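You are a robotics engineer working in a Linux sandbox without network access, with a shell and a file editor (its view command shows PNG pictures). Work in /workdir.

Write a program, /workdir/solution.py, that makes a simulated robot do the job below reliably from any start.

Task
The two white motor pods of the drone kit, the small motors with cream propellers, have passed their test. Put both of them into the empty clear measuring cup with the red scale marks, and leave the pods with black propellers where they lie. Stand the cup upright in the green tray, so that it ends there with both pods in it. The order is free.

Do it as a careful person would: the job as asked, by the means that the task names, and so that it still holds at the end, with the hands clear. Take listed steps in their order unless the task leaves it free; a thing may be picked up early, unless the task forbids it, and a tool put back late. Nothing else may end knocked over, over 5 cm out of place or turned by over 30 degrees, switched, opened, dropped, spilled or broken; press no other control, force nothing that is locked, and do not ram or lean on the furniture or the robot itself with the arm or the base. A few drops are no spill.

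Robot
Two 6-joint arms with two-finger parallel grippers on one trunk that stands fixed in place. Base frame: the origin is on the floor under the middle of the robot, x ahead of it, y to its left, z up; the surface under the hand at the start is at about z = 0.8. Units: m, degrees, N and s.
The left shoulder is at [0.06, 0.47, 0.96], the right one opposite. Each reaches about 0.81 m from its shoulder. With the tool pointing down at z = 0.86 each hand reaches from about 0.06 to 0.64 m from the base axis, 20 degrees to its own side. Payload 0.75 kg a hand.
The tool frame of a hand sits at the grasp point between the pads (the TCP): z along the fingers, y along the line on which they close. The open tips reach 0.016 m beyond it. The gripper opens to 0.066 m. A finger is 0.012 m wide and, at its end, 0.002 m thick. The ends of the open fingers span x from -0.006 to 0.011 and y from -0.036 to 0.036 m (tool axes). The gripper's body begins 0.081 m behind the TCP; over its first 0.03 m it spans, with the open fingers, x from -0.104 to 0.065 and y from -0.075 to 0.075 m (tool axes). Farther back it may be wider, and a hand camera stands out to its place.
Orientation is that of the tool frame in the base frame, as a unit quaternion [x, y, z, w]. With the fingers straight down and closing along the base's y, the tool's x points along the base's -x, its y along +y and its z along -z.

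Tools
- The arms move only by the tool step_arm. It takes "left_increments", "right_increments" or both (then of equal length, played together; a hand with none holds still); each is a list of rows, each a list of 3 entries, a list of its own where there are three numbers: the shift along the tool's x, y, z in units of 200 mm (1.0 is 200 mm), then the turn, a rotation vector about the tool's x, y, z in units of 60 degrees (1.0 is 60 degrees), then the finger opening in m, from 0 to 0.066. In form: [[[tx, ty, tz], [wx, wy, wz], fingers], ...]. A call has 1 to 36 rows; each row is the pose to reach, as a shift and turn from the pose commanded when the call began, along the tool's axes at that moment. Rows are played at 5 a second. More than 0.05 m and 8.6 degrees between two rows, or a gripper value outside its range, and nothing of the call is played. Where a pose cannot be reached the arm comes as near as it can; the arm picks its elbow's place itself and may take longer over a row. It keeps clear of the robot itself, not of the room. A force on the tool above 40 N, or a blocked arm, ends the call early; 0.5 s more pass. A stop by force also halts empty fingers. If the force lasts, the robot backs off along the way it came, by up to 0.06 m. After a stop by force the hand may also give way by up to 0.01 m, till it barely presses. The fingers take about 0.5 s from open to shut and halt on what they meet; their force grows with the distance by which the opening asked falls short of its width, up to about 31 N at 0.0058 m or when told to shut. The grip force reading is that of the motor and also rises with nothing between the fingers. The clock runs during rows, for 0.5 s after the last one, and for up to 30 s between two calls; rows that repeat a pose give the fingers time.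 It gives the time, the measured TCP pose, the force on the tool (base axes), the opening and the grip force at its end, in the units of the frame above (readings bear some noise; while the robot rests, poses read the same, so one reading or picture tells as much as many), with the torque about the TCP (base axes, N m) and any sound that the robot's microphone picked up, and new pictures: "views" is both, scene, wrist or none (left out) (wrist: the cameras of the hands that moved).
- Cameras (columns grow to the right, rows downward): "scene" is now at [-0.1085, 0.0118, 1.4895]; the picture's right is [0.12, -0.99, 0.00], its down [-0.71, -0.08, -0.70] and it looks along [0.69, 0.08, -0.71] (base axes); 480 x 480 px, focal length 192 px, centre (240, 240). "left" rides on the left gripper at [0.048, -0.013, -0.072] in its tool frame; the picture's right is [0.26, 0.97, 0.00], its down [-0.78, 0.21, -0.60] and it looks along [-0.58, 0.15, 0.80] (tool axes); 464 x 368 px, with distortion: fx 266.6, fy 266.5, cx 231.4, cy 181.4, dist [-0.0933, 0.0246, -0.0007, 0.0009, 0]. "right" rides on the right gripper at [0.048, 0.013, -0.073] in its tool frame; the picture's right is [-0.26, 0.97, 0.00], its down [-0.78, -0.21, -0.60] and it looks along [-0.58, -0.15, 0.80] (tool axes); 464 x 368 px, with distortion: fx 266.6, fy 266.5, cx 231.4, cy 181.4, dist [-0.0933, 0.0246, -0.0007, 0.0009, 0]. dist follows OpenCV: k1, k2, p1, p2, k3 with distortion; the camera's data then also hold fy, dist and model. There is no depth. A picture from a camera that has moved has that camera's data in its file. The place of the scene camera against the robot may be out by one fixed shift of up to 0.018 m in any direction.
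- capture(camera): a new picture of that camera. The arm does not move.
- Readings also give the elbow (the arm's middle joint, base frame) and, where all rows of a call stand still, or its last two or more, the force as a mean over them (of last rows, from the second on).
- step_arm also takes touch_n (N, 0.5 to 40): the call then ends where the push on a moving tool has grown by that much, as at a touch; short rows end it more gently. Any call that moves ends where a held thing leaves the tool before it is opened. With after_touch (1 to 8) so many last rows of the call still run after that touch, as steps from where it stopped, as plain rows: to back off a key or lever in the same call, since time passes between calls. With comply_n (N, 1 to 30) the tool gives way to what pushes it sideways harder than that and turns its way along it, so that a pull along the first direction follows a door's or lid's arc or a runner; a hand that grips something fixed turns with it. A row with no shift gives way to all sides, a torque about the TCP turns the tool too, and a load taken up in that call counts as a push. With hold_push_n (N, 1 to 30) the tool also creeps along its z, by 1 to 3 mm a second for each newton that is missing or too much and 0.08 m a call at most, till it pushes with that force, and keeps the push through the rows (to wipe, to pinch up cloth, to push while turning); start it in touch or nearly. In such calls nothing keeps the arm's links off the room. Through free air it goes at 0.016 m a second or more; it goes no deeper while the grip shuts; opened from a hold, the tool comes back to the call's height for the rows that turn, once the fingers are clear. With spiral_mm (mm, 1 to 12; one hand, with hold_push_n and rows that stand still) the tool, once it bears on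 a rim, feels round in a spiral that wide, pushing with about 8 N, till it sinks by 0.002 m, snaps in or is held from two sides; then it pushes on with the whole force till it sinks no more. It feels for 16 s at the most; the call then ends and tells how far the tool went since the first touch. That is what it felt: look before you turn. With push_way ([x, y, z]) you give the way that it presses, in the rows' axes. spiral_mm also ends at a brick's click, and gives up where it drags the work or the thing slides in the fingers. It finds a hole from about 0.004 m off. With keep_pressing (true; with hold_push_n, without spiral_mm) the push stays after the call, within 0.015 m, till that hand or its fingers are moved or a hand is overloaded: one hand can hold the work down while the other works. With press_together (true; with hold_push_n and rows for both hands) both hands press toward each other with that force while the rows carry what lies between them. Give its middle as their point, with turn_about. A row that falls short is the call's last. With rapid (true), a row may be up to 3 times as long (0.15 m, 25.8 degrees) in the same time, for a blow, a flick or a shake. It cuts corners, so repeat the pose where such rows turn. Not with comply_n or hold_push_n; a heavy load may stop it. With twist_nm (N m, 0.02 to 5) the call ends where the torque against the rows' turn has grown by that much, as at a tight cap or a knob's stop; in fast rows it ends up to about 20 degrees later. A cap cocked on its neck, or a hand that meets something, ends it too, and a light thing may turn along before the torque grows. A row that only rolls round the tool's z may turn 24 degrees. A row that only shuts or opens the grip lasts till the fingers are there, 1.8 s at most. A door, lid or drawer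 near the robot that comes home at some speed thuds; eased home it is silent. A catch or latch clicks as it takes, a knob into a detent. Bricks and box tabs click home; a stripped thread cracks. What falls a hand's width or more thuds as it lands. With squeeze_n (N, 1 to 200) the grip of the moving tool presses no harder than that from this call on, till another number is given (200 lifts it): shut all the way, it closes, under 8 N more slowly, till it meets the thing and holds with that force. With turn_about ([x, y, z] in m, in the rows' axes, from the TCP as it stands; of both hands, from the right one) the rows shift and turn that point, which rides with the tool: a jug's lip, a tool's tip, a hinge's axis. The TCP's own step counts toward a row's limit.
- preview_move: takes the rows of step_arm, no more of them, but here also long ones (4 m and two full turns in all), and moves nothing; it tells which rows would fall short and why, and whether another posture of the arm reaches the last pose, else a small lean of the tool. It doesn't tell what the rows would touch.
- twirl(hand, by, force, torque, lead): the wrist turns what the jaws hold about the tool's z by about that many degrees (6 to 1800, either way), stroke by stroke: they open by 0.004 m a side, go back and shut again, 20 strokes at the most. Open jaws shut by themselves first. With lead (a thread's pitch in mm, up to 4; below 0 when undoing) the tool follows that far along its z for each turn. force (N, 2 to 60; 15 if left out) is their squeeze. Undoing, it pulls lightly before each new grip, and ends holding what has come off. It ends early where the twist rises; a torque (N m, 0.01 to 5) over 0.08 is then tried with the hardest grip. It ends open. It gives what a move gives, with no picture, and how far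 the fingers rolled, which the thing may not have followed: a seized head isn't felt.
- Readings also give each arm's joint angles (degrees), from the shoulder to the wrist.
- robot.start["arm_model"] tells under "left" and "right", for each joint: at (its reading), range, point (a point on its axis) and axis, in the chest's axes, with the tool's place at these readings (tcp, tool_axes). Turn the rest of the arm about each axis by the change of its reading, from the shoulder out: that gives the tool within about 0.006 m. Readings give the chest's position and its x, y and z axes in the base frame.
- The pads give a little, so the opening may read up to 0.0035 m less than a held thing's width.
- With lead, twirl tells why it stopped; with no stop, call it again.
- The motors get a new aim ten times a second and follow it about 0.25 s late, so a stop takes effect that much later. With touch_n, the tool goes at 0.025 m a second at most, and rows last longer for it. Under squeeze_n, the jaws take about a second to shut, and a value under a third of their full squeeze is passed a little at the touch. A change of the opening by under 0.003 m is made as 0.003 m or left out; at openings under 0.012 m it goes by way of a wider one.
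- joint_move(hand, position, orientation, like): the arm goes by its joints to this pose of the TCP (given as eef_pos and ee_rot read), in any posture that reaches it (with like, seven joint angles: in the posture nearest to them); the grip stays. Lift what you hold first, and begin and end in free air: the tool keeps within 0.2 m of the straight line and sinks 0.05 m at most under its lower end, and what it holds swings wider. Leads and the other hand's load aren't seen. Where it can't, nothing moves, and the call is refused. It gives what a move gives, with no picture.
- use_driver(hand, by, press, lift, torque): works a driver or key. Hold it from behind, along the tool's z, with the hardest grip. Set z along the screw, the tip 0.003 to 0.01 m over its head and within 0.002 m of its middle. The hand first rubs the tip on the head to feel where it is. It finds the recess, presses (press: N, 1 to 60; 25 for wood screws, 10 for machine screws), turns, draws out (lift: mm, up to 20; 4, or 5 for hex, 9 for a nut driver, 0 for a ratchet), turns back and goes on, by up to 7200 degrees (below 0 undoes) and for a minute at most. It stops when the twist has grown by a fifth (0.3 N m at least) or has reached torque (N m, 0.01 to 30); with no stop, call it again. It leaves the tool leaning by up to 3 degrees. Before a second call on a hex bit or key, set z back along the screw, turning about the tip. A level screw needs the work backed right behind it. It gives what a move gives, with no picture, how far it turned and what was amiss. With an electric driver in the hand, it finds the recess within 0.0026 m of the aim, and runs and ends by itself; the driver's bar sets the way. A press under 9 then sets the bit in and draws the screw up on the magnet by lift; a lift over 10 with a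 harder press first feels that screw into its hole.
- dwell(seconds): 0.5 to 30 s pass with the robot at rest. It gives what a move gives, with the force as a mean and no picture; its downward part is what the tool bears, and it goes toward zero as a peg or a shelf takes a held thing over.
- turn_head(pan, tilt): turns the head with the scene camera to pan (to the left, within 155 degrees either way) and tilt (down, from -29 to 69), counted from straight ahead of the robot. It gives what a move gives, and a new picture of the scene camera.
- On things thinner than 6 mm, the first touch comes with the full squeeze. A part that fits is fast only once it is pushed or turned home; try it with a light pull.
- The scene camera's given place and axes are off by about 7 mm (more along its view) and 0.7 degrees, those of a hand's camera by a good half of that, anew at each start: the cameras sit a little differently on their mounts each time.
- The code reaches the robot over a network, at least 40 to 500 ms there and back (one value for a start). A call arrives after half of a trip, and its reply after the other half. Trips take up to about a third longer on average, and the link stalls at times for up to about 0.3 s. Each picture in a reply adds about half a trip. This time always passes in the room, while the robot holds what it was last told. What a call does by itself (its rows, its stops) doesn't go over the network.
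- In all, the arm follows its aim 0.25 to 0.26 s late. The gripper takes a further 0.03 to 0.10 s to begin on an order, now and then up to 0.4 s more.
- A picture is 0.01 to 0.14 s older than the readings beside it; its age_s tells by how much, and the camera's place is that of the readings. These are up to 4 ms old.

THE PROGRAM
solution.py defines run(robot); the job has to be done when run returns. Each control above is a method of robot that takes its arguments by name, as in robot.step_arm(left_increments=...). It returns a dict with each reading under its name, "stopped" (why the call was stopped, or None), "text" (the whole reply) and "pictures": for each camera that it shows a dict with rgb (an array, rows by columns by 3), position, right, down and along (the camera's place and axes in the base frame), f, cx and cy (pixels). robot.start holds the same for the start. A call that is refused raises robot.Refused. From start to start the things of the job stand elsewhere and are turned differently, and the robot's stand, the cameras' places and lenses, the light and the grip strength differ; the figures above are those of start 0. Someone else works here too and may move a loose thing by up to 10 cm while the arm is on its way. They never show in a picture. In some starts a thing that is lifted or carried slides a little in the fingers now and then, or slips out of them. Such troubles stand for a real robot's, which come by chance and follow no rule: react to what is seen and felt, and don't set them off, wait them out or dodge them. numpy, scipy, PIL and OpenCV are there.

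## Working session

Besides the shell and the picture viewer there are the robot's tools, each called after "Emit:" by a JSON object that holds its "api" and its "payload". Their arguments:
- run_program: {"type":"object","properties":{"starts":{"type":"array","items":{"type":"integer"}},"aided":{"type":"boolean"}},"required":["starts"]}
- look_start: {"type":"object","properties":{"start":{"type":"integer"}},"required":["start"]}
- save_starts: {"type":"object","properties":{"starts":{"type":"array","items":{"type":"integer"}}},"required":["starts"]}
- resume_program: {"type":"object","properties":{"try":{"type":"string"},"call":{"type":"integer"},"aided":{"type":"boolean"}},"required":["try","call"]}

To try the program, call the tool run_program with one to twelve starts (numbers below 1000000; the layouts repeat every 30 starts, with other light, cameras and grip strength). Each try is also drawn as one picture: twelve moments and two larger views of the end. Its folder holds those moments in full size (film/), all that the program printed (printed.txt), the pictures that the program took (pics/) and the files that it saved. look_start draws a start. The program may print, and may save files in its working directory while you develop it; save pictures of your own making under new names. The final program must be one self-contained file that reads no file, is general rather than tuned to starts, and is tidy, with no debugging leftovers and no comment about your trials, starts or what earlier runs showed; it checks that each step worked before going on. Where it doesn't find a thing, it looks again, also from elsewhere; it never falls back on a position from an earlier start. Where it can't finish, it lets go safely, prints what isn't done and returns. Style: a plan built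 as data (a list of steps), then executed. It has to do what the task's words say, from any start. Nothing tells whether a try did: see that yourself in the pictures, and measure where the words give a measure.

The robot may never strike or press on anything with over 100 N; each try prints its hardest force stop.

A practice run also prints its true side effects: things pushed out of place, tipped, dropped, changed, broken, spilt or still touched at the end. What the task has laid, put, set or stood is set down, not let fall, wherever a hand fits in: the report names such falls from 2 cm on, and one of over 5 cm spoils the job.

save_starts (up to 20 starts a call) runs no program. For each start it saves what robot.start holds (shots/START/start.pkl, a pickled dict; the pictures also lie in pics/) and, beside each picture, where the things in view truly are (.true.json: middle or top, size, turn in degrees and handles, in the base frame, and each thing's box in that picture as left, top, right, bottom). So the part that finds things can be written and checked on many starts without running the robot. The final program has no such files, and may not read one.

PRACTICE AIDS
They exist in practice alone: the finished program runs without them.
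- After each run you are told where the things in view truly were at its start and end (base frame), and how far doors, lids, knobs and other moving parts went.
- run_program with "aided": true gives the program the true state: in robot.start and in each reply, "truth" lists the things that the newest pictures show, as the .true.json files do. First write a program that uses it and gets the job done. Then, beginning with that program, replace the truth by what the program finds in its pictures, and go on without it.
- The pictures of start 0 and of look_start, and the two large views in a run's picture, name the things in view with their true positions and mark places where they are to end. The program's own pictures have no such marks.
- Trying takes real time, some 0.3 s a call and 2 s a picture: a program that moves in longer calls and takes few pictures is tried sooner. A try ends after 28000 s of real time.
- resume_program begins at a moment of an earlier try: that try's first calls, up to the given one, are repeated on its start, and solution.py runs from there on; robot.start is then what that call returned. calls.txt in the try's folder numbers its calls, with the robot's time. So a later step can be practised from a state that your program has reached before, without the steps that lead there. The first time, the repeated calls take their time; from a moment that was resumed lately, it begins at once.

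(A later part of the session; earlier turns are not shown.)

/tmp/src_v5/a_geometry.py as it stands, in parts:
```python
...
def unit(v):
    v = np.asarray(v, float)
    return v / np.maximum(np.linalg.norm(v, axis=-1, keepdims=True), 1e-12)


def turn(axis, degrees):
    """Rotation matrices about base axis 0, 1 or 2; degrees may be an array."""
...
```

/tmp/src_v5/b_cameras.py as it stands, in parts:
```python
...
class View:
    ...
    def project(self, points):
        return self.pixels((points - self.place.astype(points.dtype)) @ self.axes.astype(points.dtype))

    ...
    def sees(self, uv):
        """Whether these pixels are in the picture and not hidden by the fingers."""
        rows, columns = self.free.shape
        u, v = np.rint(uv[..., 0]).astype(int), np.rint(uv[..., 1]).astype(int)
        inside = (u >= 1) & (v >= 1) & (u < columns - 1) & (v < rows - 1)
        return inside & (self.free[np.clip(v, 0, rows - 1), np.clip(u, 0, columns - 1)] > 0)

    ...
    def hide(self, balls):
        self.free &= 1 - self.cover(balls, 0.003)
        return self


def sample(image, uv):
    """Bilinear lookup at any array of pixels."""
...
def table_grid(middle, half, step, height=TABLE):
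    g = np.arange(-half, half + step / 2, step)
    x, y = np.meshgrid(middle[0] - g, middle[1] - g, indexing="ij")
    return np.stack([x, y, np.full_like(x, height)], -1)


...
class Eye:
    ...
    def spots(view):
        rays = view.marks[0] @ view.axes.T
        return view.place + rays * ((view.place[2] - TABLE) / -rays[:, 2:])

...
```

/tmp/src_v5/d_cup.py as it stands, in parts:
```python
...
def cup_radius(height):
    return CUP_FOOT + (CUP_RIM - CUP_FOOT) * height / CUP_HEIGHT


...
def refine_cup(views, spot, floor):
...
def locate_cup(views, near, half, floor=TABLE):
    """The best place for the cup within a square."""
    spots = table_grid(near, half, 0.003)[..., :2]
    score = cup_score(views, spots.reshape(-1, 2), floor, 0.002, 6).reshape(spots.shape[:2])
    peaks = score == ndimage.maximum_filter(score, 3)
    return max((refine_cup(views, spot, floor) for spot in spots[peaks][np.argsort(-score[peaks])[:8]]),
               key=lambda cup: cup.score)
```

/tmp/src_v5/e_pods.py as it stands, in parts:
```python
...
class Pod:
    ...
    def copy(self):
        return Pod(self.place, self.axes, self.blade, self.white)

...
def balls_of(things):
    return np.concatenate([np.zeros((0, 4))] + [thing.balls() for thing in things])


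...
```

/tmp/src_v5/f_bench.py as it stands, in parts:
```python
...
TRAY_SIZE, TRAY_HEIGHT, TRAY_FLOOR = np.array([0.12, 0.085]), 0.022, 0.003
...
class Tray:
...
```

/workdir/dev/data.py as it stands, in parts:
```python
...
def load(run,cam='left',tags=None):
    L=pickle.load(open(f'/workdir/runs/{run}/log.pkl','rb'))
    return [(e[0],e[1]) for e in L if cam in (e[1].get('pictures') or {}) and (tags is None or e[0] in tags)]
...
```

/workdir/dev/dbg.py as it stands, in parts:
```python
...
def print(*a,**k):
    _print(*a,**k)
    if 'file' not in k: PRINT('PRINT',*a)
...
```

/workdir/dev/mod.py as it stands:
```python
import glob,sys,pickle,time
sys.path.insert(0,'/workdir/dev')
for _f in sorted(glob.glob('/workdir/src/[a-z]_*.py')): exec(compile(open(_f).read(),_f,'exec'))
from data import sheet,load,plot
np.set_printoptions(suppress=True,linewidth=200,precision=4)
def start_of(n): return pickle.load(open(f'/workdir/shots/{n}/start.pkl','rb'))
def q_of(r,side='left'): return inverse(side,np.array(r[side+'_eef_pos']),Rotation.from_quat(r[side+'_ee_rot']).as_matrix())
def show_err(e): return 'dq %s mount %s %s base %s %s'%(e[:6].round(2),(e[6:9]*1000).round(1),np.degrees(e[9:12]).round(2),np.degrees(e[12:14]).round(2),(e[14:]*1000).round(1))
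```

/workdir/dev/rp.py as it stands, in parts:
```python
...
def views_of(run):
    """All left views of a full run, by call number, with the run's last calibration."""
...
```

View /tmp/a.png

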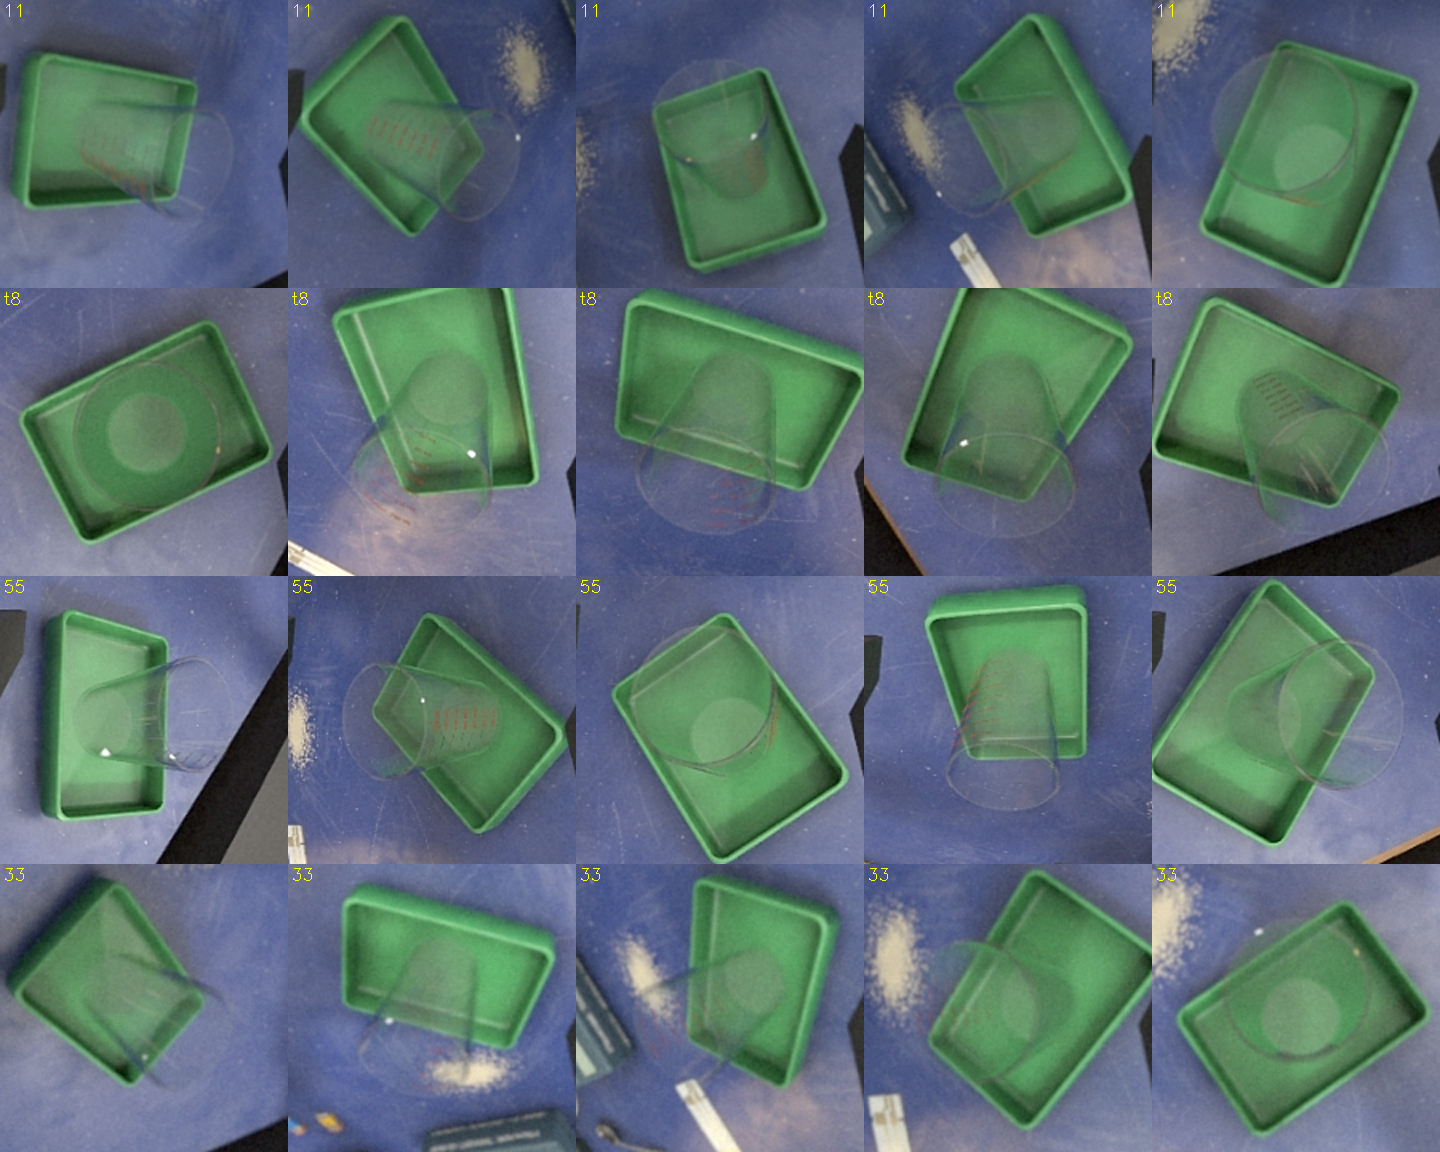

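```bash
cd /workdir/dev; cat > k14.py <<'E'
from rp import *
sets=pickle.load(open('/tmp/cupsets2.pkl','rb'))
offs=np.arange(-4,4.1,1.0)
R={}
for s in sets:
    if s['pods']: continue
    P=s['place']
    if s['inside']: print(s['run'],'est-true',((P-s['tray'].place-s['rel'])[:2]*1000).round(1))
    for v in s['views']:
        lg=np.log(v.rgb.astype(np.float32)+10); to=v.place[:2]-P[:2]; ap=np.linalg.norm(to); a0=np.arctan2(to[1],to[0])
        gr=np.arccos(min(cup_radius(v.place[2]-P[2])/ap,1)); t=np.linspace(-.85,.85,20)
        parts={'nearfoot':(0*t,a0+gr*t),'farfoot':(0*t+.001,a0+np.pi+(np.pi-gr)*t),'nearrim':(0*t+.08,a0+max(gr,.01)*t),'farrim':(0*t+.08,a0+np.pi+(np.pi-gr)*t)}
        if gr>.7: h=np.linspace(.006,.074,20); parts['side']=(np.r_[h,h],np.r_[a0+gr+0*h,a0-gr+0*h])
        if gr<.7: parts={'top'+k:parts[k] for k in('farfoot','farrim')}
        for k,(h,a) in parts.items():
            pt=lambda d:v.project(P+np.c_[(cup_radius(h)+d)*np.cos(a),(cup_radius(h)+d)*np.sin(a),h])
            u0=pt(0); n=unit(pt(.001)-u0)
            if k!='side':
                tg=unit(v.project(P+np.c_[cup_radius(h)*np.cos(a+.01),cup_radius(h)*np.sin(a+.01),h])-u0); n=unit(n-tg*(n*tg).sum(1)[:,None])
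            uv=u0[:,None]+offs[:,None]*n[:,None]; c=sample(lg,uv); ok=v.sees(uv).all(1)&(np.ptp(c.max(-1),axis=1)<.45)
            out=c[:,-1]; bg=np.where(out[:,1]>out[:,2]+.05,'green','blue')
            for b in('green','blue'):
                R.setdefault((k,b),[]).append((c-c[:,[0,-1]].mean(1)[:,None])[ok&(bg==b)])
for k in sorted(R):
    c=np.concatenate(R[k])
    if len(c)<30: continue
    print(k,len(c))
    for ch in range(3): print('    ','rgb'[ch],(np.median(c[...,ch],0)*100).round().astype(int),' sd',(c[...,ch].std(0)*100).round().astype(int)[[2,4,6]])
E
python k14.py
```

```text
029_start11 est-true [1.8 1.8]
029_start8 est-true [1.4 0.4]
029_start55 est-true [-2.2  2.1]
029_start33 est-true [0.8 2.1]
029_start4 est-true [-0.3  1.6]
029_start39 est-true [0.5 1.2]
029_start56 est-true [ 0.9 -0.3]
('farfoot', 'blue') 891
     r [ 5  4  2 -4 -7 -7 -7 -6 -5]  sd [12 11 10]
     g [ 4  4  2 -3 -6 -6 -6 -5 -4]  sd [11  9  9]
     b [ 1  1  1 -2 -3 -3 -3 -2 -1]  sd [7 6 6]
('farfoot', 'green') 594
     r [ 6  5  4  1 -3 -5 -6 -6 -6]  sd [9 8 7]
     g [ 2  2  1  1 -1 -2 -2 -2 -2]  sd [6 6 5]
     b [ 4  4  2  1 -2 -4 -4 -5 -4]  sd [8 8 6]
('farrim', 'blue') 1243
     r [0 0 2 5 7 4 2 1 0]  sd [9 8 8]
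     g [0 0 2 4 6 3 1 0 0]  sd [8 7 8]
     b [-2 -2 -1  1  2  1  1  2  2]  sd [5 5 5]
('farrim', 'green') 140
     r [0 0 2 5 7 5 3 1 0]  sd [13 13 13]
     g [-4 -4 -3  0  2  3  3  3  4]  sd [10 11 10]
     b [ 1  1  1  4  4  2  0 -1 -1]  sd [11 12 12]
('nearfoot', 'blue') 912
     r [-14 -12 -10  -8  -1  10  13  13  14]  sd [5 8 8]
     g [-13 -11  -8  -7   0  10  13  13  13]  sd [4 7 7]
     b [-12  -9  -5  -3   3   9  11  11  12]  sd [3 4 4]
('nearfoot', 'green') 600
     r [-1 -1  0 -1  0  1  1  1  1]  sd [5 6 7]
     g [-5 -3 -1  1  3  4  5  5  5]  sd [4 4 4]
     b [-2 -1 -1  0  1  2  2  2  2]  sd [5 5 5]
('nearrim', 'blue') 952
     r [ 5  5  5  6  7  4 -2 -6 -5]  sd [13 11 11]
     g [ 5  4  4  5  6  3 -3 -6 -5]  sd [11 10 10]
     b [ 4  2  1  0  0 -2 -4 -5 -4]  sd [9 9 8]
('nearrim', 'green') 464
     r [ 1  2  4  5  5  3  1  0 -1]  sd [12 11 13]
     g [ 0  0  1  2  1 -1 -2 -1  0]  sd [11 11 10]
     b [ 1  1  2  4  3  1  0  0 -1]  sd [11 10 11]
('side', 'blue') 1534
     r [-19 -21 -17 -13  -5   9  18  19  19]  sd [12 13 11]
     g [-17 -19 -15 -11  -5   7  15  17  17]  sd [10 11 11]
     b [-14 -14 -10  -7  -3   6  12  14  14]  sd [7 7 7]
('side', 'green') 1027
     r [-5 -5 -3 -1  3  7  6  6  5]  sd [13 13 11]
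     g [-7 -6 -4 -2  2  6  7  7  7]  sd [ 9 10  8]
     b [-4 -3 -2  0  3  5  5  5  4]  sd [12 12 10]
('topfarfoot', 'blue') 179
     r [ 23  21   7  -8 -17 -22 -24 -24 -23]  sd [10  7  5]
     g [ 19  18   7  -6 -14 -18 -19 -20 -19]  sd [8 6 4]
     b [ 9 10  5 -1 -5 -8 -9 -9 -9]  sd [5 4 4]
('topfarfoot', 'green') 100
     r [ 17  15   9   0  -8 -12 -16 -17 -17]  sd [9 9 4]
     g [ 7  6  4  3 -1 -4 -6 -7 -7]  sd [5 7 4]
     b [ 13  11   7   1  -6 -10 -12 -13 -13]  sd [7 7 4]
('topfarrim', 'blue') 185
     r [-19 -15  -5   8  12  13  16  18  19]  sd [12  8  6]
     g [-16 -13  -5   6   9  10  13  16  16]  sd [11  6  6]
     b [-13 -12  -8  -2   1   3   7  11  13]  sd [7 5 6]
('topfarrim', 'green') 76
     r [-6 -4 -2  1  7  9 11  9  6]  sd [11 12 13]
     g [-1 -1 -3 -2  1  2  1  1  1]  sd [ 9  9 10]
     b [-3 -3 -3  0  5  6  6  5  3]  sd [11 12 11]
```

```bash
cd /workdir/dev; cat > k15.py <<'E'
from rp import *
import mod,os
sets=pickle.load(open('/tmp/cupsets2.pkl','rb'))
if not os.path.exists('/tmp/empty.pkl'):
    em=[]
    for run in sorted({s['run'] for s in sets}):
        N=pickle.load(open(f'../runs/{run}/eye.pkl','rb'))['notes']; E,V=views_of(run); n,v=[(n,v) for n,v in N if v[0]=='tray'][0]
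        em.append(dict(run=run,n=n,inside=None,tray=Tray(v[1],v[2],v[3]),place=v[1]+[0,0,.003],views=[V[k] for k in [k for k in V if k<=n][-3:]],pods=[]))
    pickle.dump(em,open('/tmp/empty.pkl','wb'))
sets+=pickle.load(open('/tmp/empty.pkl','rb'))
def walls(t):
    e=np.linspace(-.5,.5,30); rim=np.concatenate([np.c_[e,0*e+s][:,::o] for s in(-.5,.5) for o in(1,-1)])
    return np.concatenate([np.c_[t.place+np.c_[rim*(TRAY_SIZE-.003),np.full(len(rim),h)]@turn(2,t.yaw).T,np.full(len(rim),.0005)] for h in(.002,.008,.014,.020)])
@lru_cache(64)
def tones(view):
    c=view.rgb.astype(np.float32); return cv2.GaussianBlur(np.log(np.dstack([c.max(-1),c[...,0]])+10),(0,0),.7)
def ring(view,spots,floor,height,angle,off):
    r=cup_radius(height)+off
    return view.project(np.stack([spots[:,:1]+r*np.cos(angle),spots[:,1:]+r*np.sin(angle),floor+height+0*angle],-1))
def make(wside,wfoot,wrim,px=1.3,soft=.07):
    def score(views,spots,floor,reach,count):
        tot=0;sh=0
        for view in views:
            to=view.place[:2]-spots; ap=np.linalg.norm(to,axis=1)[:,None]; gr=np.arccos(np.minimum(cup_radius(view.place[2]-floor)/np.maximum(ap,1e-6),1)); a0=np.arctan2(to[:,1:],to[:,:1])
            m=np.maximum(reach,px*np.hypot(ap,view.place[2]-floor-.04)/view.focal[0]); side=np.linspace(.006,.064,count); t=np.linspace(-.85,.85,count)
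            h=np.r_[side,side,0*t]; a=a0+gr*np.r_[np.ones(count),-np.ones(count),t]
            o,i=ring(view,spots,floor,h,a,m),ring(view,spots,floor,h,a,-m); seen=view.sees(o)&view.sees(i)&(gr>.7); st=sample(tones(view),o)[...,0]-sample(tones(view),i)[...,0]
            tot=tot+wside*(np.tanh(st/soft)/(1+(st/.55)**4)*seen).mean(1); sh=sh+wside*seen.mean(1)
            a=a0+np.pi+(np.pi-gr)*t
            if wfoot:
                o,i=ring(view,spots,floor,0*t+.001,a,1.3*m),ring(view,spots,floor,0*t+.001,a,-1.3*m); seen=view.sees(o)&view.sees(i); st=sample(tones(view),i)[...,1]-sample(tones(view),o)[...,1]
                tot=tot+wfoot*(np.tanh(st/soft)/(1+(st/.55)**4)*seen).mean(1); sh=sh+wfoot*seen.mean(1)
            if wrim:
                o,i,c=(ring(view,spots,floor,0*t+.08,a,d*m) for d in(1.6,-1.6,0)); seen=view.sees(o)&view.sees(i); T=tones(view); st=sample(T,c)[...,1]-(sample(T,o)[...,1]+sample(T,i)[...,1])/2
                tot=tot+wrim*(np.tanh(st/(.6*soft))/(1+(st/.3)**4)*seen).mean(1); sh=sh+wrim*seen.mean(1)
        return tot/(sh+.5)
    return score
V={'old':(make(1,0,0),0),'mask':(make(1,0,0),1),'px2':(make(1,0,0,2),1),'foot':(make(1,.33,0),1),'rim':(make(1,0,.33),1),'both':(make(1,.33,.33),1),'both nomask':(make(1,.33,.33),0),'both px1.7':(make(1,.33,.33,1.7),1)}
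res={}
for s in sets:
    kind='empty tray' if s['inside'] is None else ('tray' if s['inside'] else 'bench')+('+pods' if s['pods'] else '')
    for name,(f,mask) in V.items():
        mod.cup_score=f; vs=[]
        for v in s['views']:
            w=copy.copy(v); w.free=v.free.copy(); vs.append(w.hide(walls(s['tray'])) if mask else w)
            if s['pods']: w.hide(balls_of(s['pods']))
        P=s['place']; spots=table_grid(P,.11,.003)[...,:2]; sc=f(vs,spots.reshape(-1,2),P[2],.002,6).reshape(spots.shape[:2])
        peaks=sc==ndimage.maximum_filter(sc,3); cups=[refine_cup(vs,p,P[2]) for p in spots[peaks][np.argsort(-sc[peaks])[:8]]]
        true=locate_cup(vs,P,.004,P[2]); false=max([c.score for c in cups if s['inside'] is None or np.linalg.norm(c.place-true.place)>.005],default=0)
        res.setdefault((kind,name),[]).append((true.score,false,*((true.place-s['tray'].place-s['rel'])[:2]*1000 if s['inside'] and s['rel'] is not None else (0,0))))
for k,r in sorted(res.items()):
    r=np.array(r); print('%-11s %-12s n%d true min %.2f med %.2f | false max %.2f med %.2f | margin min %.2f | err rms %.1f'%(*k,len(r),r[:,0].min(),np.median(r[:,0]),r[:,1].max(),np.median(r[:,1]),(r[:,0]-r[:,1]).min(),np.sqrt((r[:,2:]**2).sum(1).mean())))
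E
time python k15.py
```

```text
bench       both         n11 true min 0.60 med 0.70 | false max 0.30 med 0.24 | margin min 0.36 | err rms 0.0
bench       both nomask  n11 true min 0.60 med 0.70 | false max 0.28 med 0.24 | margin min 0.36 | err rms 0.0
bench       both px1.7   n11 true min 0.62 med 0.72 | false max 0.34 med 0.26 | margin min 0.37 | err rms 0.0
bench       foot         n11 true min 0.57 med 0.72 | false max 0.39 med 0.28 | margin min 0.28 | err rms 0.0
bench       mask         n11 true min 0.61 med 0.82 | false max 0.49 med 0.30 | margin min 0.32 | err rms 0.0
bench       old          n11 true min 0.61 med 0.82 | false max 0.35 med 0.30 | margin min 0.32 | err rms 0.0
bench       px2          n11 true min 0.68 med 0.83 | false max 0.56 med 0.33 | margin min 0.28 | err rms 0.0
bench       rim          n11 true min 0.64 med 0.76 | false max 0.37 med 0.27 | margin min 0.36 | err rms 0.0
empty tray  both         n7 true min -0.09 med 0.03 | false max 0.25 med 0.22 | margin min -0.28 | err rms 0.0
empty tray  both nomask  n7 true min -0.10 med 0.01 | false max 0.25 med 0.22 | margin min -0.29 | err rms 0.0
empty tray  both px1.7   n7 true min -0.12 med 0.04 | false max 0.27 med 0.24 | margin min -0.34 | err rms 0.0
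empty tray  foot         n7 true min -0.12 med 0.04 | false max 0.29 med 0.26 | margin min -0.36 | err rms 0.0
empty tray  mask         n7 true min -0.21 med -0.02 | false max 0.36 med 0.35 | margin min -0.57 | err rms 0.0
empty tray  old          n7 true min -0.23 med -0.04 | false max 0.37 med 0.34 | margin min -0.58 | err rms 0.0
empty tray  px2          n7 true min -0.32 med -0.04 | false max 0.44 med 0.42 | margin min -0.75 | err rms 0.0
empty tray  rim          n7 true min -0.19 med -0.01 | false max 0.32 med 0.29 | margin min -0.50 | err rms 0.0
tray        both         n7 true min 0.40 med 0.47 | false max 0.26 med 0.19 | margin min 0.20 | err rms 1.4
tray        both nomask  n7 true min 0.42 med 0.48 | false max 0.21 med 0.18 | margin min 0.24 | err rms 1.3
tray        both px1.7   n7 true min 0.45 med 0.52 | false max 0.28 med 0.21 | margin min 0.23 | err rms 1.4
tray        foot         n7 true min 0.35 med 0.51 | false max 0.33 med 0.23 | margin min 0.09 | err rms 1.8
tray        mask         n7 true min 0.33 med 0.48 | false max 0.42 med 0.32 | margin min 0.01 | err rms 2.1
tray        old          n7 true min 0.35 med 0.46 | false max 0.35 med 0.32 | margin min 0.02 | err rms 2.0
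tray        px2          n7 true min 0.36 med 0.54 | false max 0.47 med 0.38 | margin min -0.02 | err rms 2.2
tray        rim          n7 true min 0.38 med 0.43 | false max 0.31 med 0.24 | margin min 0.14 | err rms 1.6
tray+pods   both         n15 true min 0.31 med 0.43 | false max 0.29 med 0.20 | margin min 0.10 | err rms 1.7
tray+pods   both nomask  n15 true min 0.31 med 0.42 | false max 0.28 med 0.19 | margin min 0.12 | err rms 1.6
tray+pods   both px1.7   n15 true min 0.34 med 0.47 | false max 0.33 med 0.22 | margin min 0.12 | err rms 1.6
tray+pods   foot         n15 true min 0.31 med 0.46 | false max 0.37 med 0.25 | margin min 0.06 | err rms 1.9
tray+pods   mask         n15 true min 0.31 med 0.47 | false max 0.48 med 0.32 | margin min 0.00 | err rms 2.1
tray+pods   old          n15 true min 0.30 med 0.43 | false max 0.46 med 0.32 | margin min -0.02 | err rms 2.0
tray+pods   px2          n15 true min 0.33 med 0.51 | false max 0.50 med 0.38 | margin min -0.03 | err rms 2.0
tray+pods   rim          n15 true min 0.30 med 0.44 | false max 0.37 med 0.25 | margin min 0.06 | err rms 1.9
real	1m11.707s
user	1m11.529s
sys	0m1.473s
```

```bash
cd /workdir; wc -l src/*.py; cat src/d_cup.py; cat dev/k15.py; cat dev/mk.sh; cat dev/low.py
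```

```text
  114 src/a_geometry.py
  270 src/b_cameras.py
  204 src/c_arms.py
   37 src/c_hand.py
   77 src/d_cup.py
  311 src/e_pods.py
   89 src/f_bench.py
  160 src/g_plans.py
  476 src/h_job.py
 1738 total


# ---------------------------------------------------------------- the cup

CUP_HEIGHT, CUP_FOOT, CUP_RIM, CUP_WALL = 0.08, 0.0238, 0.029, 0.001


def cup_radius(height):
    return CUP_FOOT + (CUP_RIM - CUP_FOOT) * height / CUP_HEIGHT


class Cup:
    """The upright cup: the middle of its foot, and how well it showed there."""

    def __init__(self, place, score):
        self.place, self.score = place, score

    def balls(self):
        height, angle = every(np.linspace(0.004, CUP_HEIGHT - 0.001, 9), np.radians(np.arange(0, 360, 12)))
        radius = cup_radius(height) - 0.001
        return np.c_[self.place + np.c_[radius * np.cos(angle), radius * np.sin(angle), height], np.full(len(height), 0.001)]

    def shows(self, view):
        """How well one view shows edges, of any kind, close to the cup's; 1 if too little of it is in view to tell."""
        spots = table_grid(self.place, 0.003, 0.0004)[..., :2].reshape(-1, 2)
        step, seen = cup_edges(view, spots, self.place[2], 0.0, 96, 0.074)
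        stretches = (np.tanh(step / 0.05) / (1 + (step / 0.9) ** 4) * seen).reshape(len(spots), -1, 24).mean(2)
        share = np.abs(stretches).mean(1) / np.maximum(seen.mean(1), 0.1)
        return float(share.max()) if seen.mean(1).min() > 0.1 else 1.0


@lru_cache(16)
def brightness(view):
    return cv2.GaussianBlur(np.log(view.rgb.astype(np.float32).max(-1) + 10), (0, 0), 0.7)


def cup_edges(view, spots, floor, reach, count, top):
    """For cups at these spots: how much darker it is inside their sides and near foot, and where that is in view."""
    to_camera = view.place[:2] - spots
    apart = np.linalg.norm(to_camera, axis=1)[:, None]
    graze = np.arccos(np.minimum(cup_radius(view.place[2] - floor) / np.maximum(apart, 1e-6), 1.0))
    side, foot = np.linspace(0.006, top, count), np.linspace(-0.85, 0.85, count)
    height = np.r_[side, side, 0 * foot]
    angle = np.arctan2(to_camera[:, 1:], to_camera[:, :1]) + graze * np.r_[np.ones(count), -np.ones(count), foot]
    margin = np.maximum(reach, 1.3 * np.hypot(apart, view.place[2] - floor - 0.04) / view.focal[0])
    ends = []
    for radius in (cup_radius(height) + margin, cup_radius(height) - margin):
        ends.append(view.project(np.stack([spots[:, :1] + radius * np.cos(angle), spots[:, 1:] + radius * np.sin(angle),
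                                           floor + height + 0 * angle], -1)))
    seen = view.sees(ends[0]) & view.sees(ends[1]) & (graze > 0.7)
    return sample(brightness(view), ends[0]) - sample(brightness(view), ends[1]), seen


def cup_score(views, spots, floor, reach, count):
    edges, share = 0.0, 0.0
    for view in views:
        step, seen = cup_edges(view, spots, floor, reach, count, 0.064)
        edges, share = edges + (np.tanh(step / 0.07) / (1 + (step / 0.55) ** 4) * seen).mean(1), share + seen.mean(1)
    return edges / (share + 0.5)


def refine_cup(views, spot, floor):
    for step in (0.001, 0.0003):
        spots = table_grid(spot, 3 * step, step)[..., :2].reshape(-1, 2)
        score = cup_score(views, spots, floor, 0.0, 20)
        weight = np.maximum(score - score.max() + 0.03, 0)
        spot = weight @ spots / weight.sum()
    return Cup(np.r_[spot, floor], float(score.max()))


def locate_cup(views, near, half, floor=TABLE):
    """The best place for the cup within a square."""
    spots = table_grid(near, half, 0.003)[..., :2]
    score = cup_score(views, spots.reshape(-1, 2), floor, 0.002, 6).reshape(spots.shape[:2])
    peaks = score == ndimage.maximum_filter(score, 3)
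    return max((refine_cup(views, spot, floor) for spot in spots[peaks][np.argsort(-score[peaks])[:8]]),
               key=lambda cup: cup.score)
from rp import *
import mod,os
sets=pickle.load(open('/tmp/cupsets2.pkl','rb'))
if not os.path.exists('/tmp/empty.pkl'):
    em=[]
    for run in sorted({s['run'] for s in sets}):
        N=pickle.load(open(f'../runs/{run}/eye.pkl','rb'))['notes']; E,V=views_of(run); n,v=[(n,v) for n,v in N if v[0]=='tray'][0]
        em.append(dict(run=run,n=n,inside=None,tray=Tray(v[1],v[2],v[3]),place=v[1]+[0,0,.003],views=[V[k] for k in [k for k in V if k<=n][-3:]],pods=[]))
    pickle.dump(em,open('/tmp/empty.pkl','wb'))
sets+=pickle.load(open('/tmp/empty.pkl','rb'))
def walls(t):
    e=np.linspace(-.5,.5,30); rim=np.concatenate([np.c_[e,0*e+s][:,::o] for s in(-.5,.5) for o in(1,-1)])
    return np.concatenate([np.c_[t.place+np.c_[rim*(TRAY_SIZE-.003),np.full(len(rim),h)]@turn(2,t.yaw).T,np.full(len(rim),.0005)] for h in(.002,.008,.014,.020)])
@lru_cache(64)
def tones(view):
    c=view.rgb.astype(np.float32); return cv2.GaussianBlur(np.log(np.dstack([c.max(-1),c[...,0]])+10),(0,0),.7)
def ring(view,spots,floor,height,angle,off):
    r=cup_radius(height)+off
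    return view.project(np.stack([spots[:,:1]+r*np.cos(angle),spots[:,1:]+r*np.sin(angle),floor+height+0*angle],-1))
def make(wside,wfoot,wrim,px=1.3,soft=.07):
    def score(views,spots,floor,reach,count):
        tot=0;sh=0
        for view in views:
            to=view.place[:2]-spots; ap=np.linalg.norm(to,axis=1)[:,None]; gr=np.arccos(np.minimum(cup_radius(view.place[2]-floor)/np.maximum(ap,1e-6),1)); a0=np.arctan2(to[:,1:],to[:,:1])
            m=np.maximum(reach,px*np.hypot(ap,view.place[2]-floor-.04)/view.focal[0]); side=np.linspace(.006,.064,count); t=np.linspace(-.85,.85,count)
            h=np.r_[side,side,0*t]; a=a0+gr*np.r_[np.ones(count),-np.ones(count),t]
            o,i=ring(view,spots,floor,h,a,m),ring(view,spots,floor,h,a,-m); seen=view.sees(o)&view.sees(i)&(gr>.7); st=sample(tones(view),o)[...,0]-sample(tones(view),i)[...,0]
            tot=tot+wside*(np.tanh(st/soft)/(1+(st/.55)**4)*seen).mean(1); sh=sh+wside*seen.mean(1)
            a=a0+np.pi+(np.pi-gr)*t
            if wfoot:
                o,i=ring(view,spots,floor,0*t+.001,a,1.3*m),ring(view,spots,floor,0*t+.001,a,-1.3*m); seen=view.sees(o)&view.sees(i); st=sample(tones(view),i)[...,1]-sample(tones(view),o)[...,1]
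                tot=tot+wfoot*(np.tanh(st/soft)/(1+(st/.55)**4)*seen).mean(1); sh=sh+wfoot*seen.mean(1)
            if wrim:
                o,i,c=(ring(view,spots,floor,0*t+.08,a,d*m) for d in(1.6,-1.6,0)); seen=view.sees(o)&view.sees(i); T=tones(view); st=sample(T,c)[...,1]-(sample(T,o)[...,1]+sample(T,i)[...,1])/2
                tot=tot+wrim*(np.tanh(st/(.6*soft))/(1+(st/.3)**4)*seen).mean(1); sh=sh+wrim*seen.mean(1)
        return tot/(sh+.5)
    return score
V={'old':(make(1,0,0),0),'mask':(make(1,0,0),1),'px2':(make(1,0,0,2),1),'foot':(make(1,.33,0),1),'rim':(make(1,0,.33),1),'both':(make(1,.33,.33),1),'both nomask':(make(1,.33,.33),0),'both px1.7':(make(1,.33,.33,1.7),1)}
res={}
for s in sets:
    kind='empty tray' if s['inside'] is None else ('tray' if s['inside'] else 'bench')+('+pods' if s['pods'] else '')
    for name,(f,mask) in V.items():
        mod.cup_score=f; vs=[]
        for v in s['views']:
            w=copy.copy(v); w.free=v.free.copy(); vs.append(w.hide(walls(s['tray'])) if mask else w)
            if s['pods']: w.hide(balls_of(s['pods']))
        P=s['place']; spots=table_grid(P,.11,.003)[...,:2]; sc=f(vs,spots.reshape(-1,2),P[2],.002,6).reshape(spots.shape[:2])
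        peaks=sc==ndimage.maximum_filter(sc,3); cups=[refine_cup(vs,p,P[2]) for p in spots[peaks][np.argsort(-sc[peaks])[:8]]]
        true=locate_cup(vs,P,.004,P[2]); false=max([c.score for c in cups if s['inside'] is None or np.linalg.norm(c.place-true.place)>.005],default=0)
        res.setdefault((kind,name),[]).append((true.score,false,*((true.place-s['tray'].place-s['rel'])[:2]*1000 if s['inside'] and s['rel'] is not None else (0,0))))
for k,r in sorted(res.items()):
    r=np.array(r); print('%-11s %-12s n%d true min %.2f med %.2f | false max %.2f med %.2f | margin min %.2f | err rms %.1f'%(*k,len(r),r[:,0].min(),np.median(r[:,0]),r[:,1].max(),np.median(r[:,1]),(r[:,0]-r[:,1]).min(),np.sqrt((r[:,2:]**2).sum(1).mean())))
#!/bin/sh
cd /workdir/dev; cat ../src/[a-y]_*.py xlib.py "$@" > ../solution.py
LEAST_CUP=0.3
```

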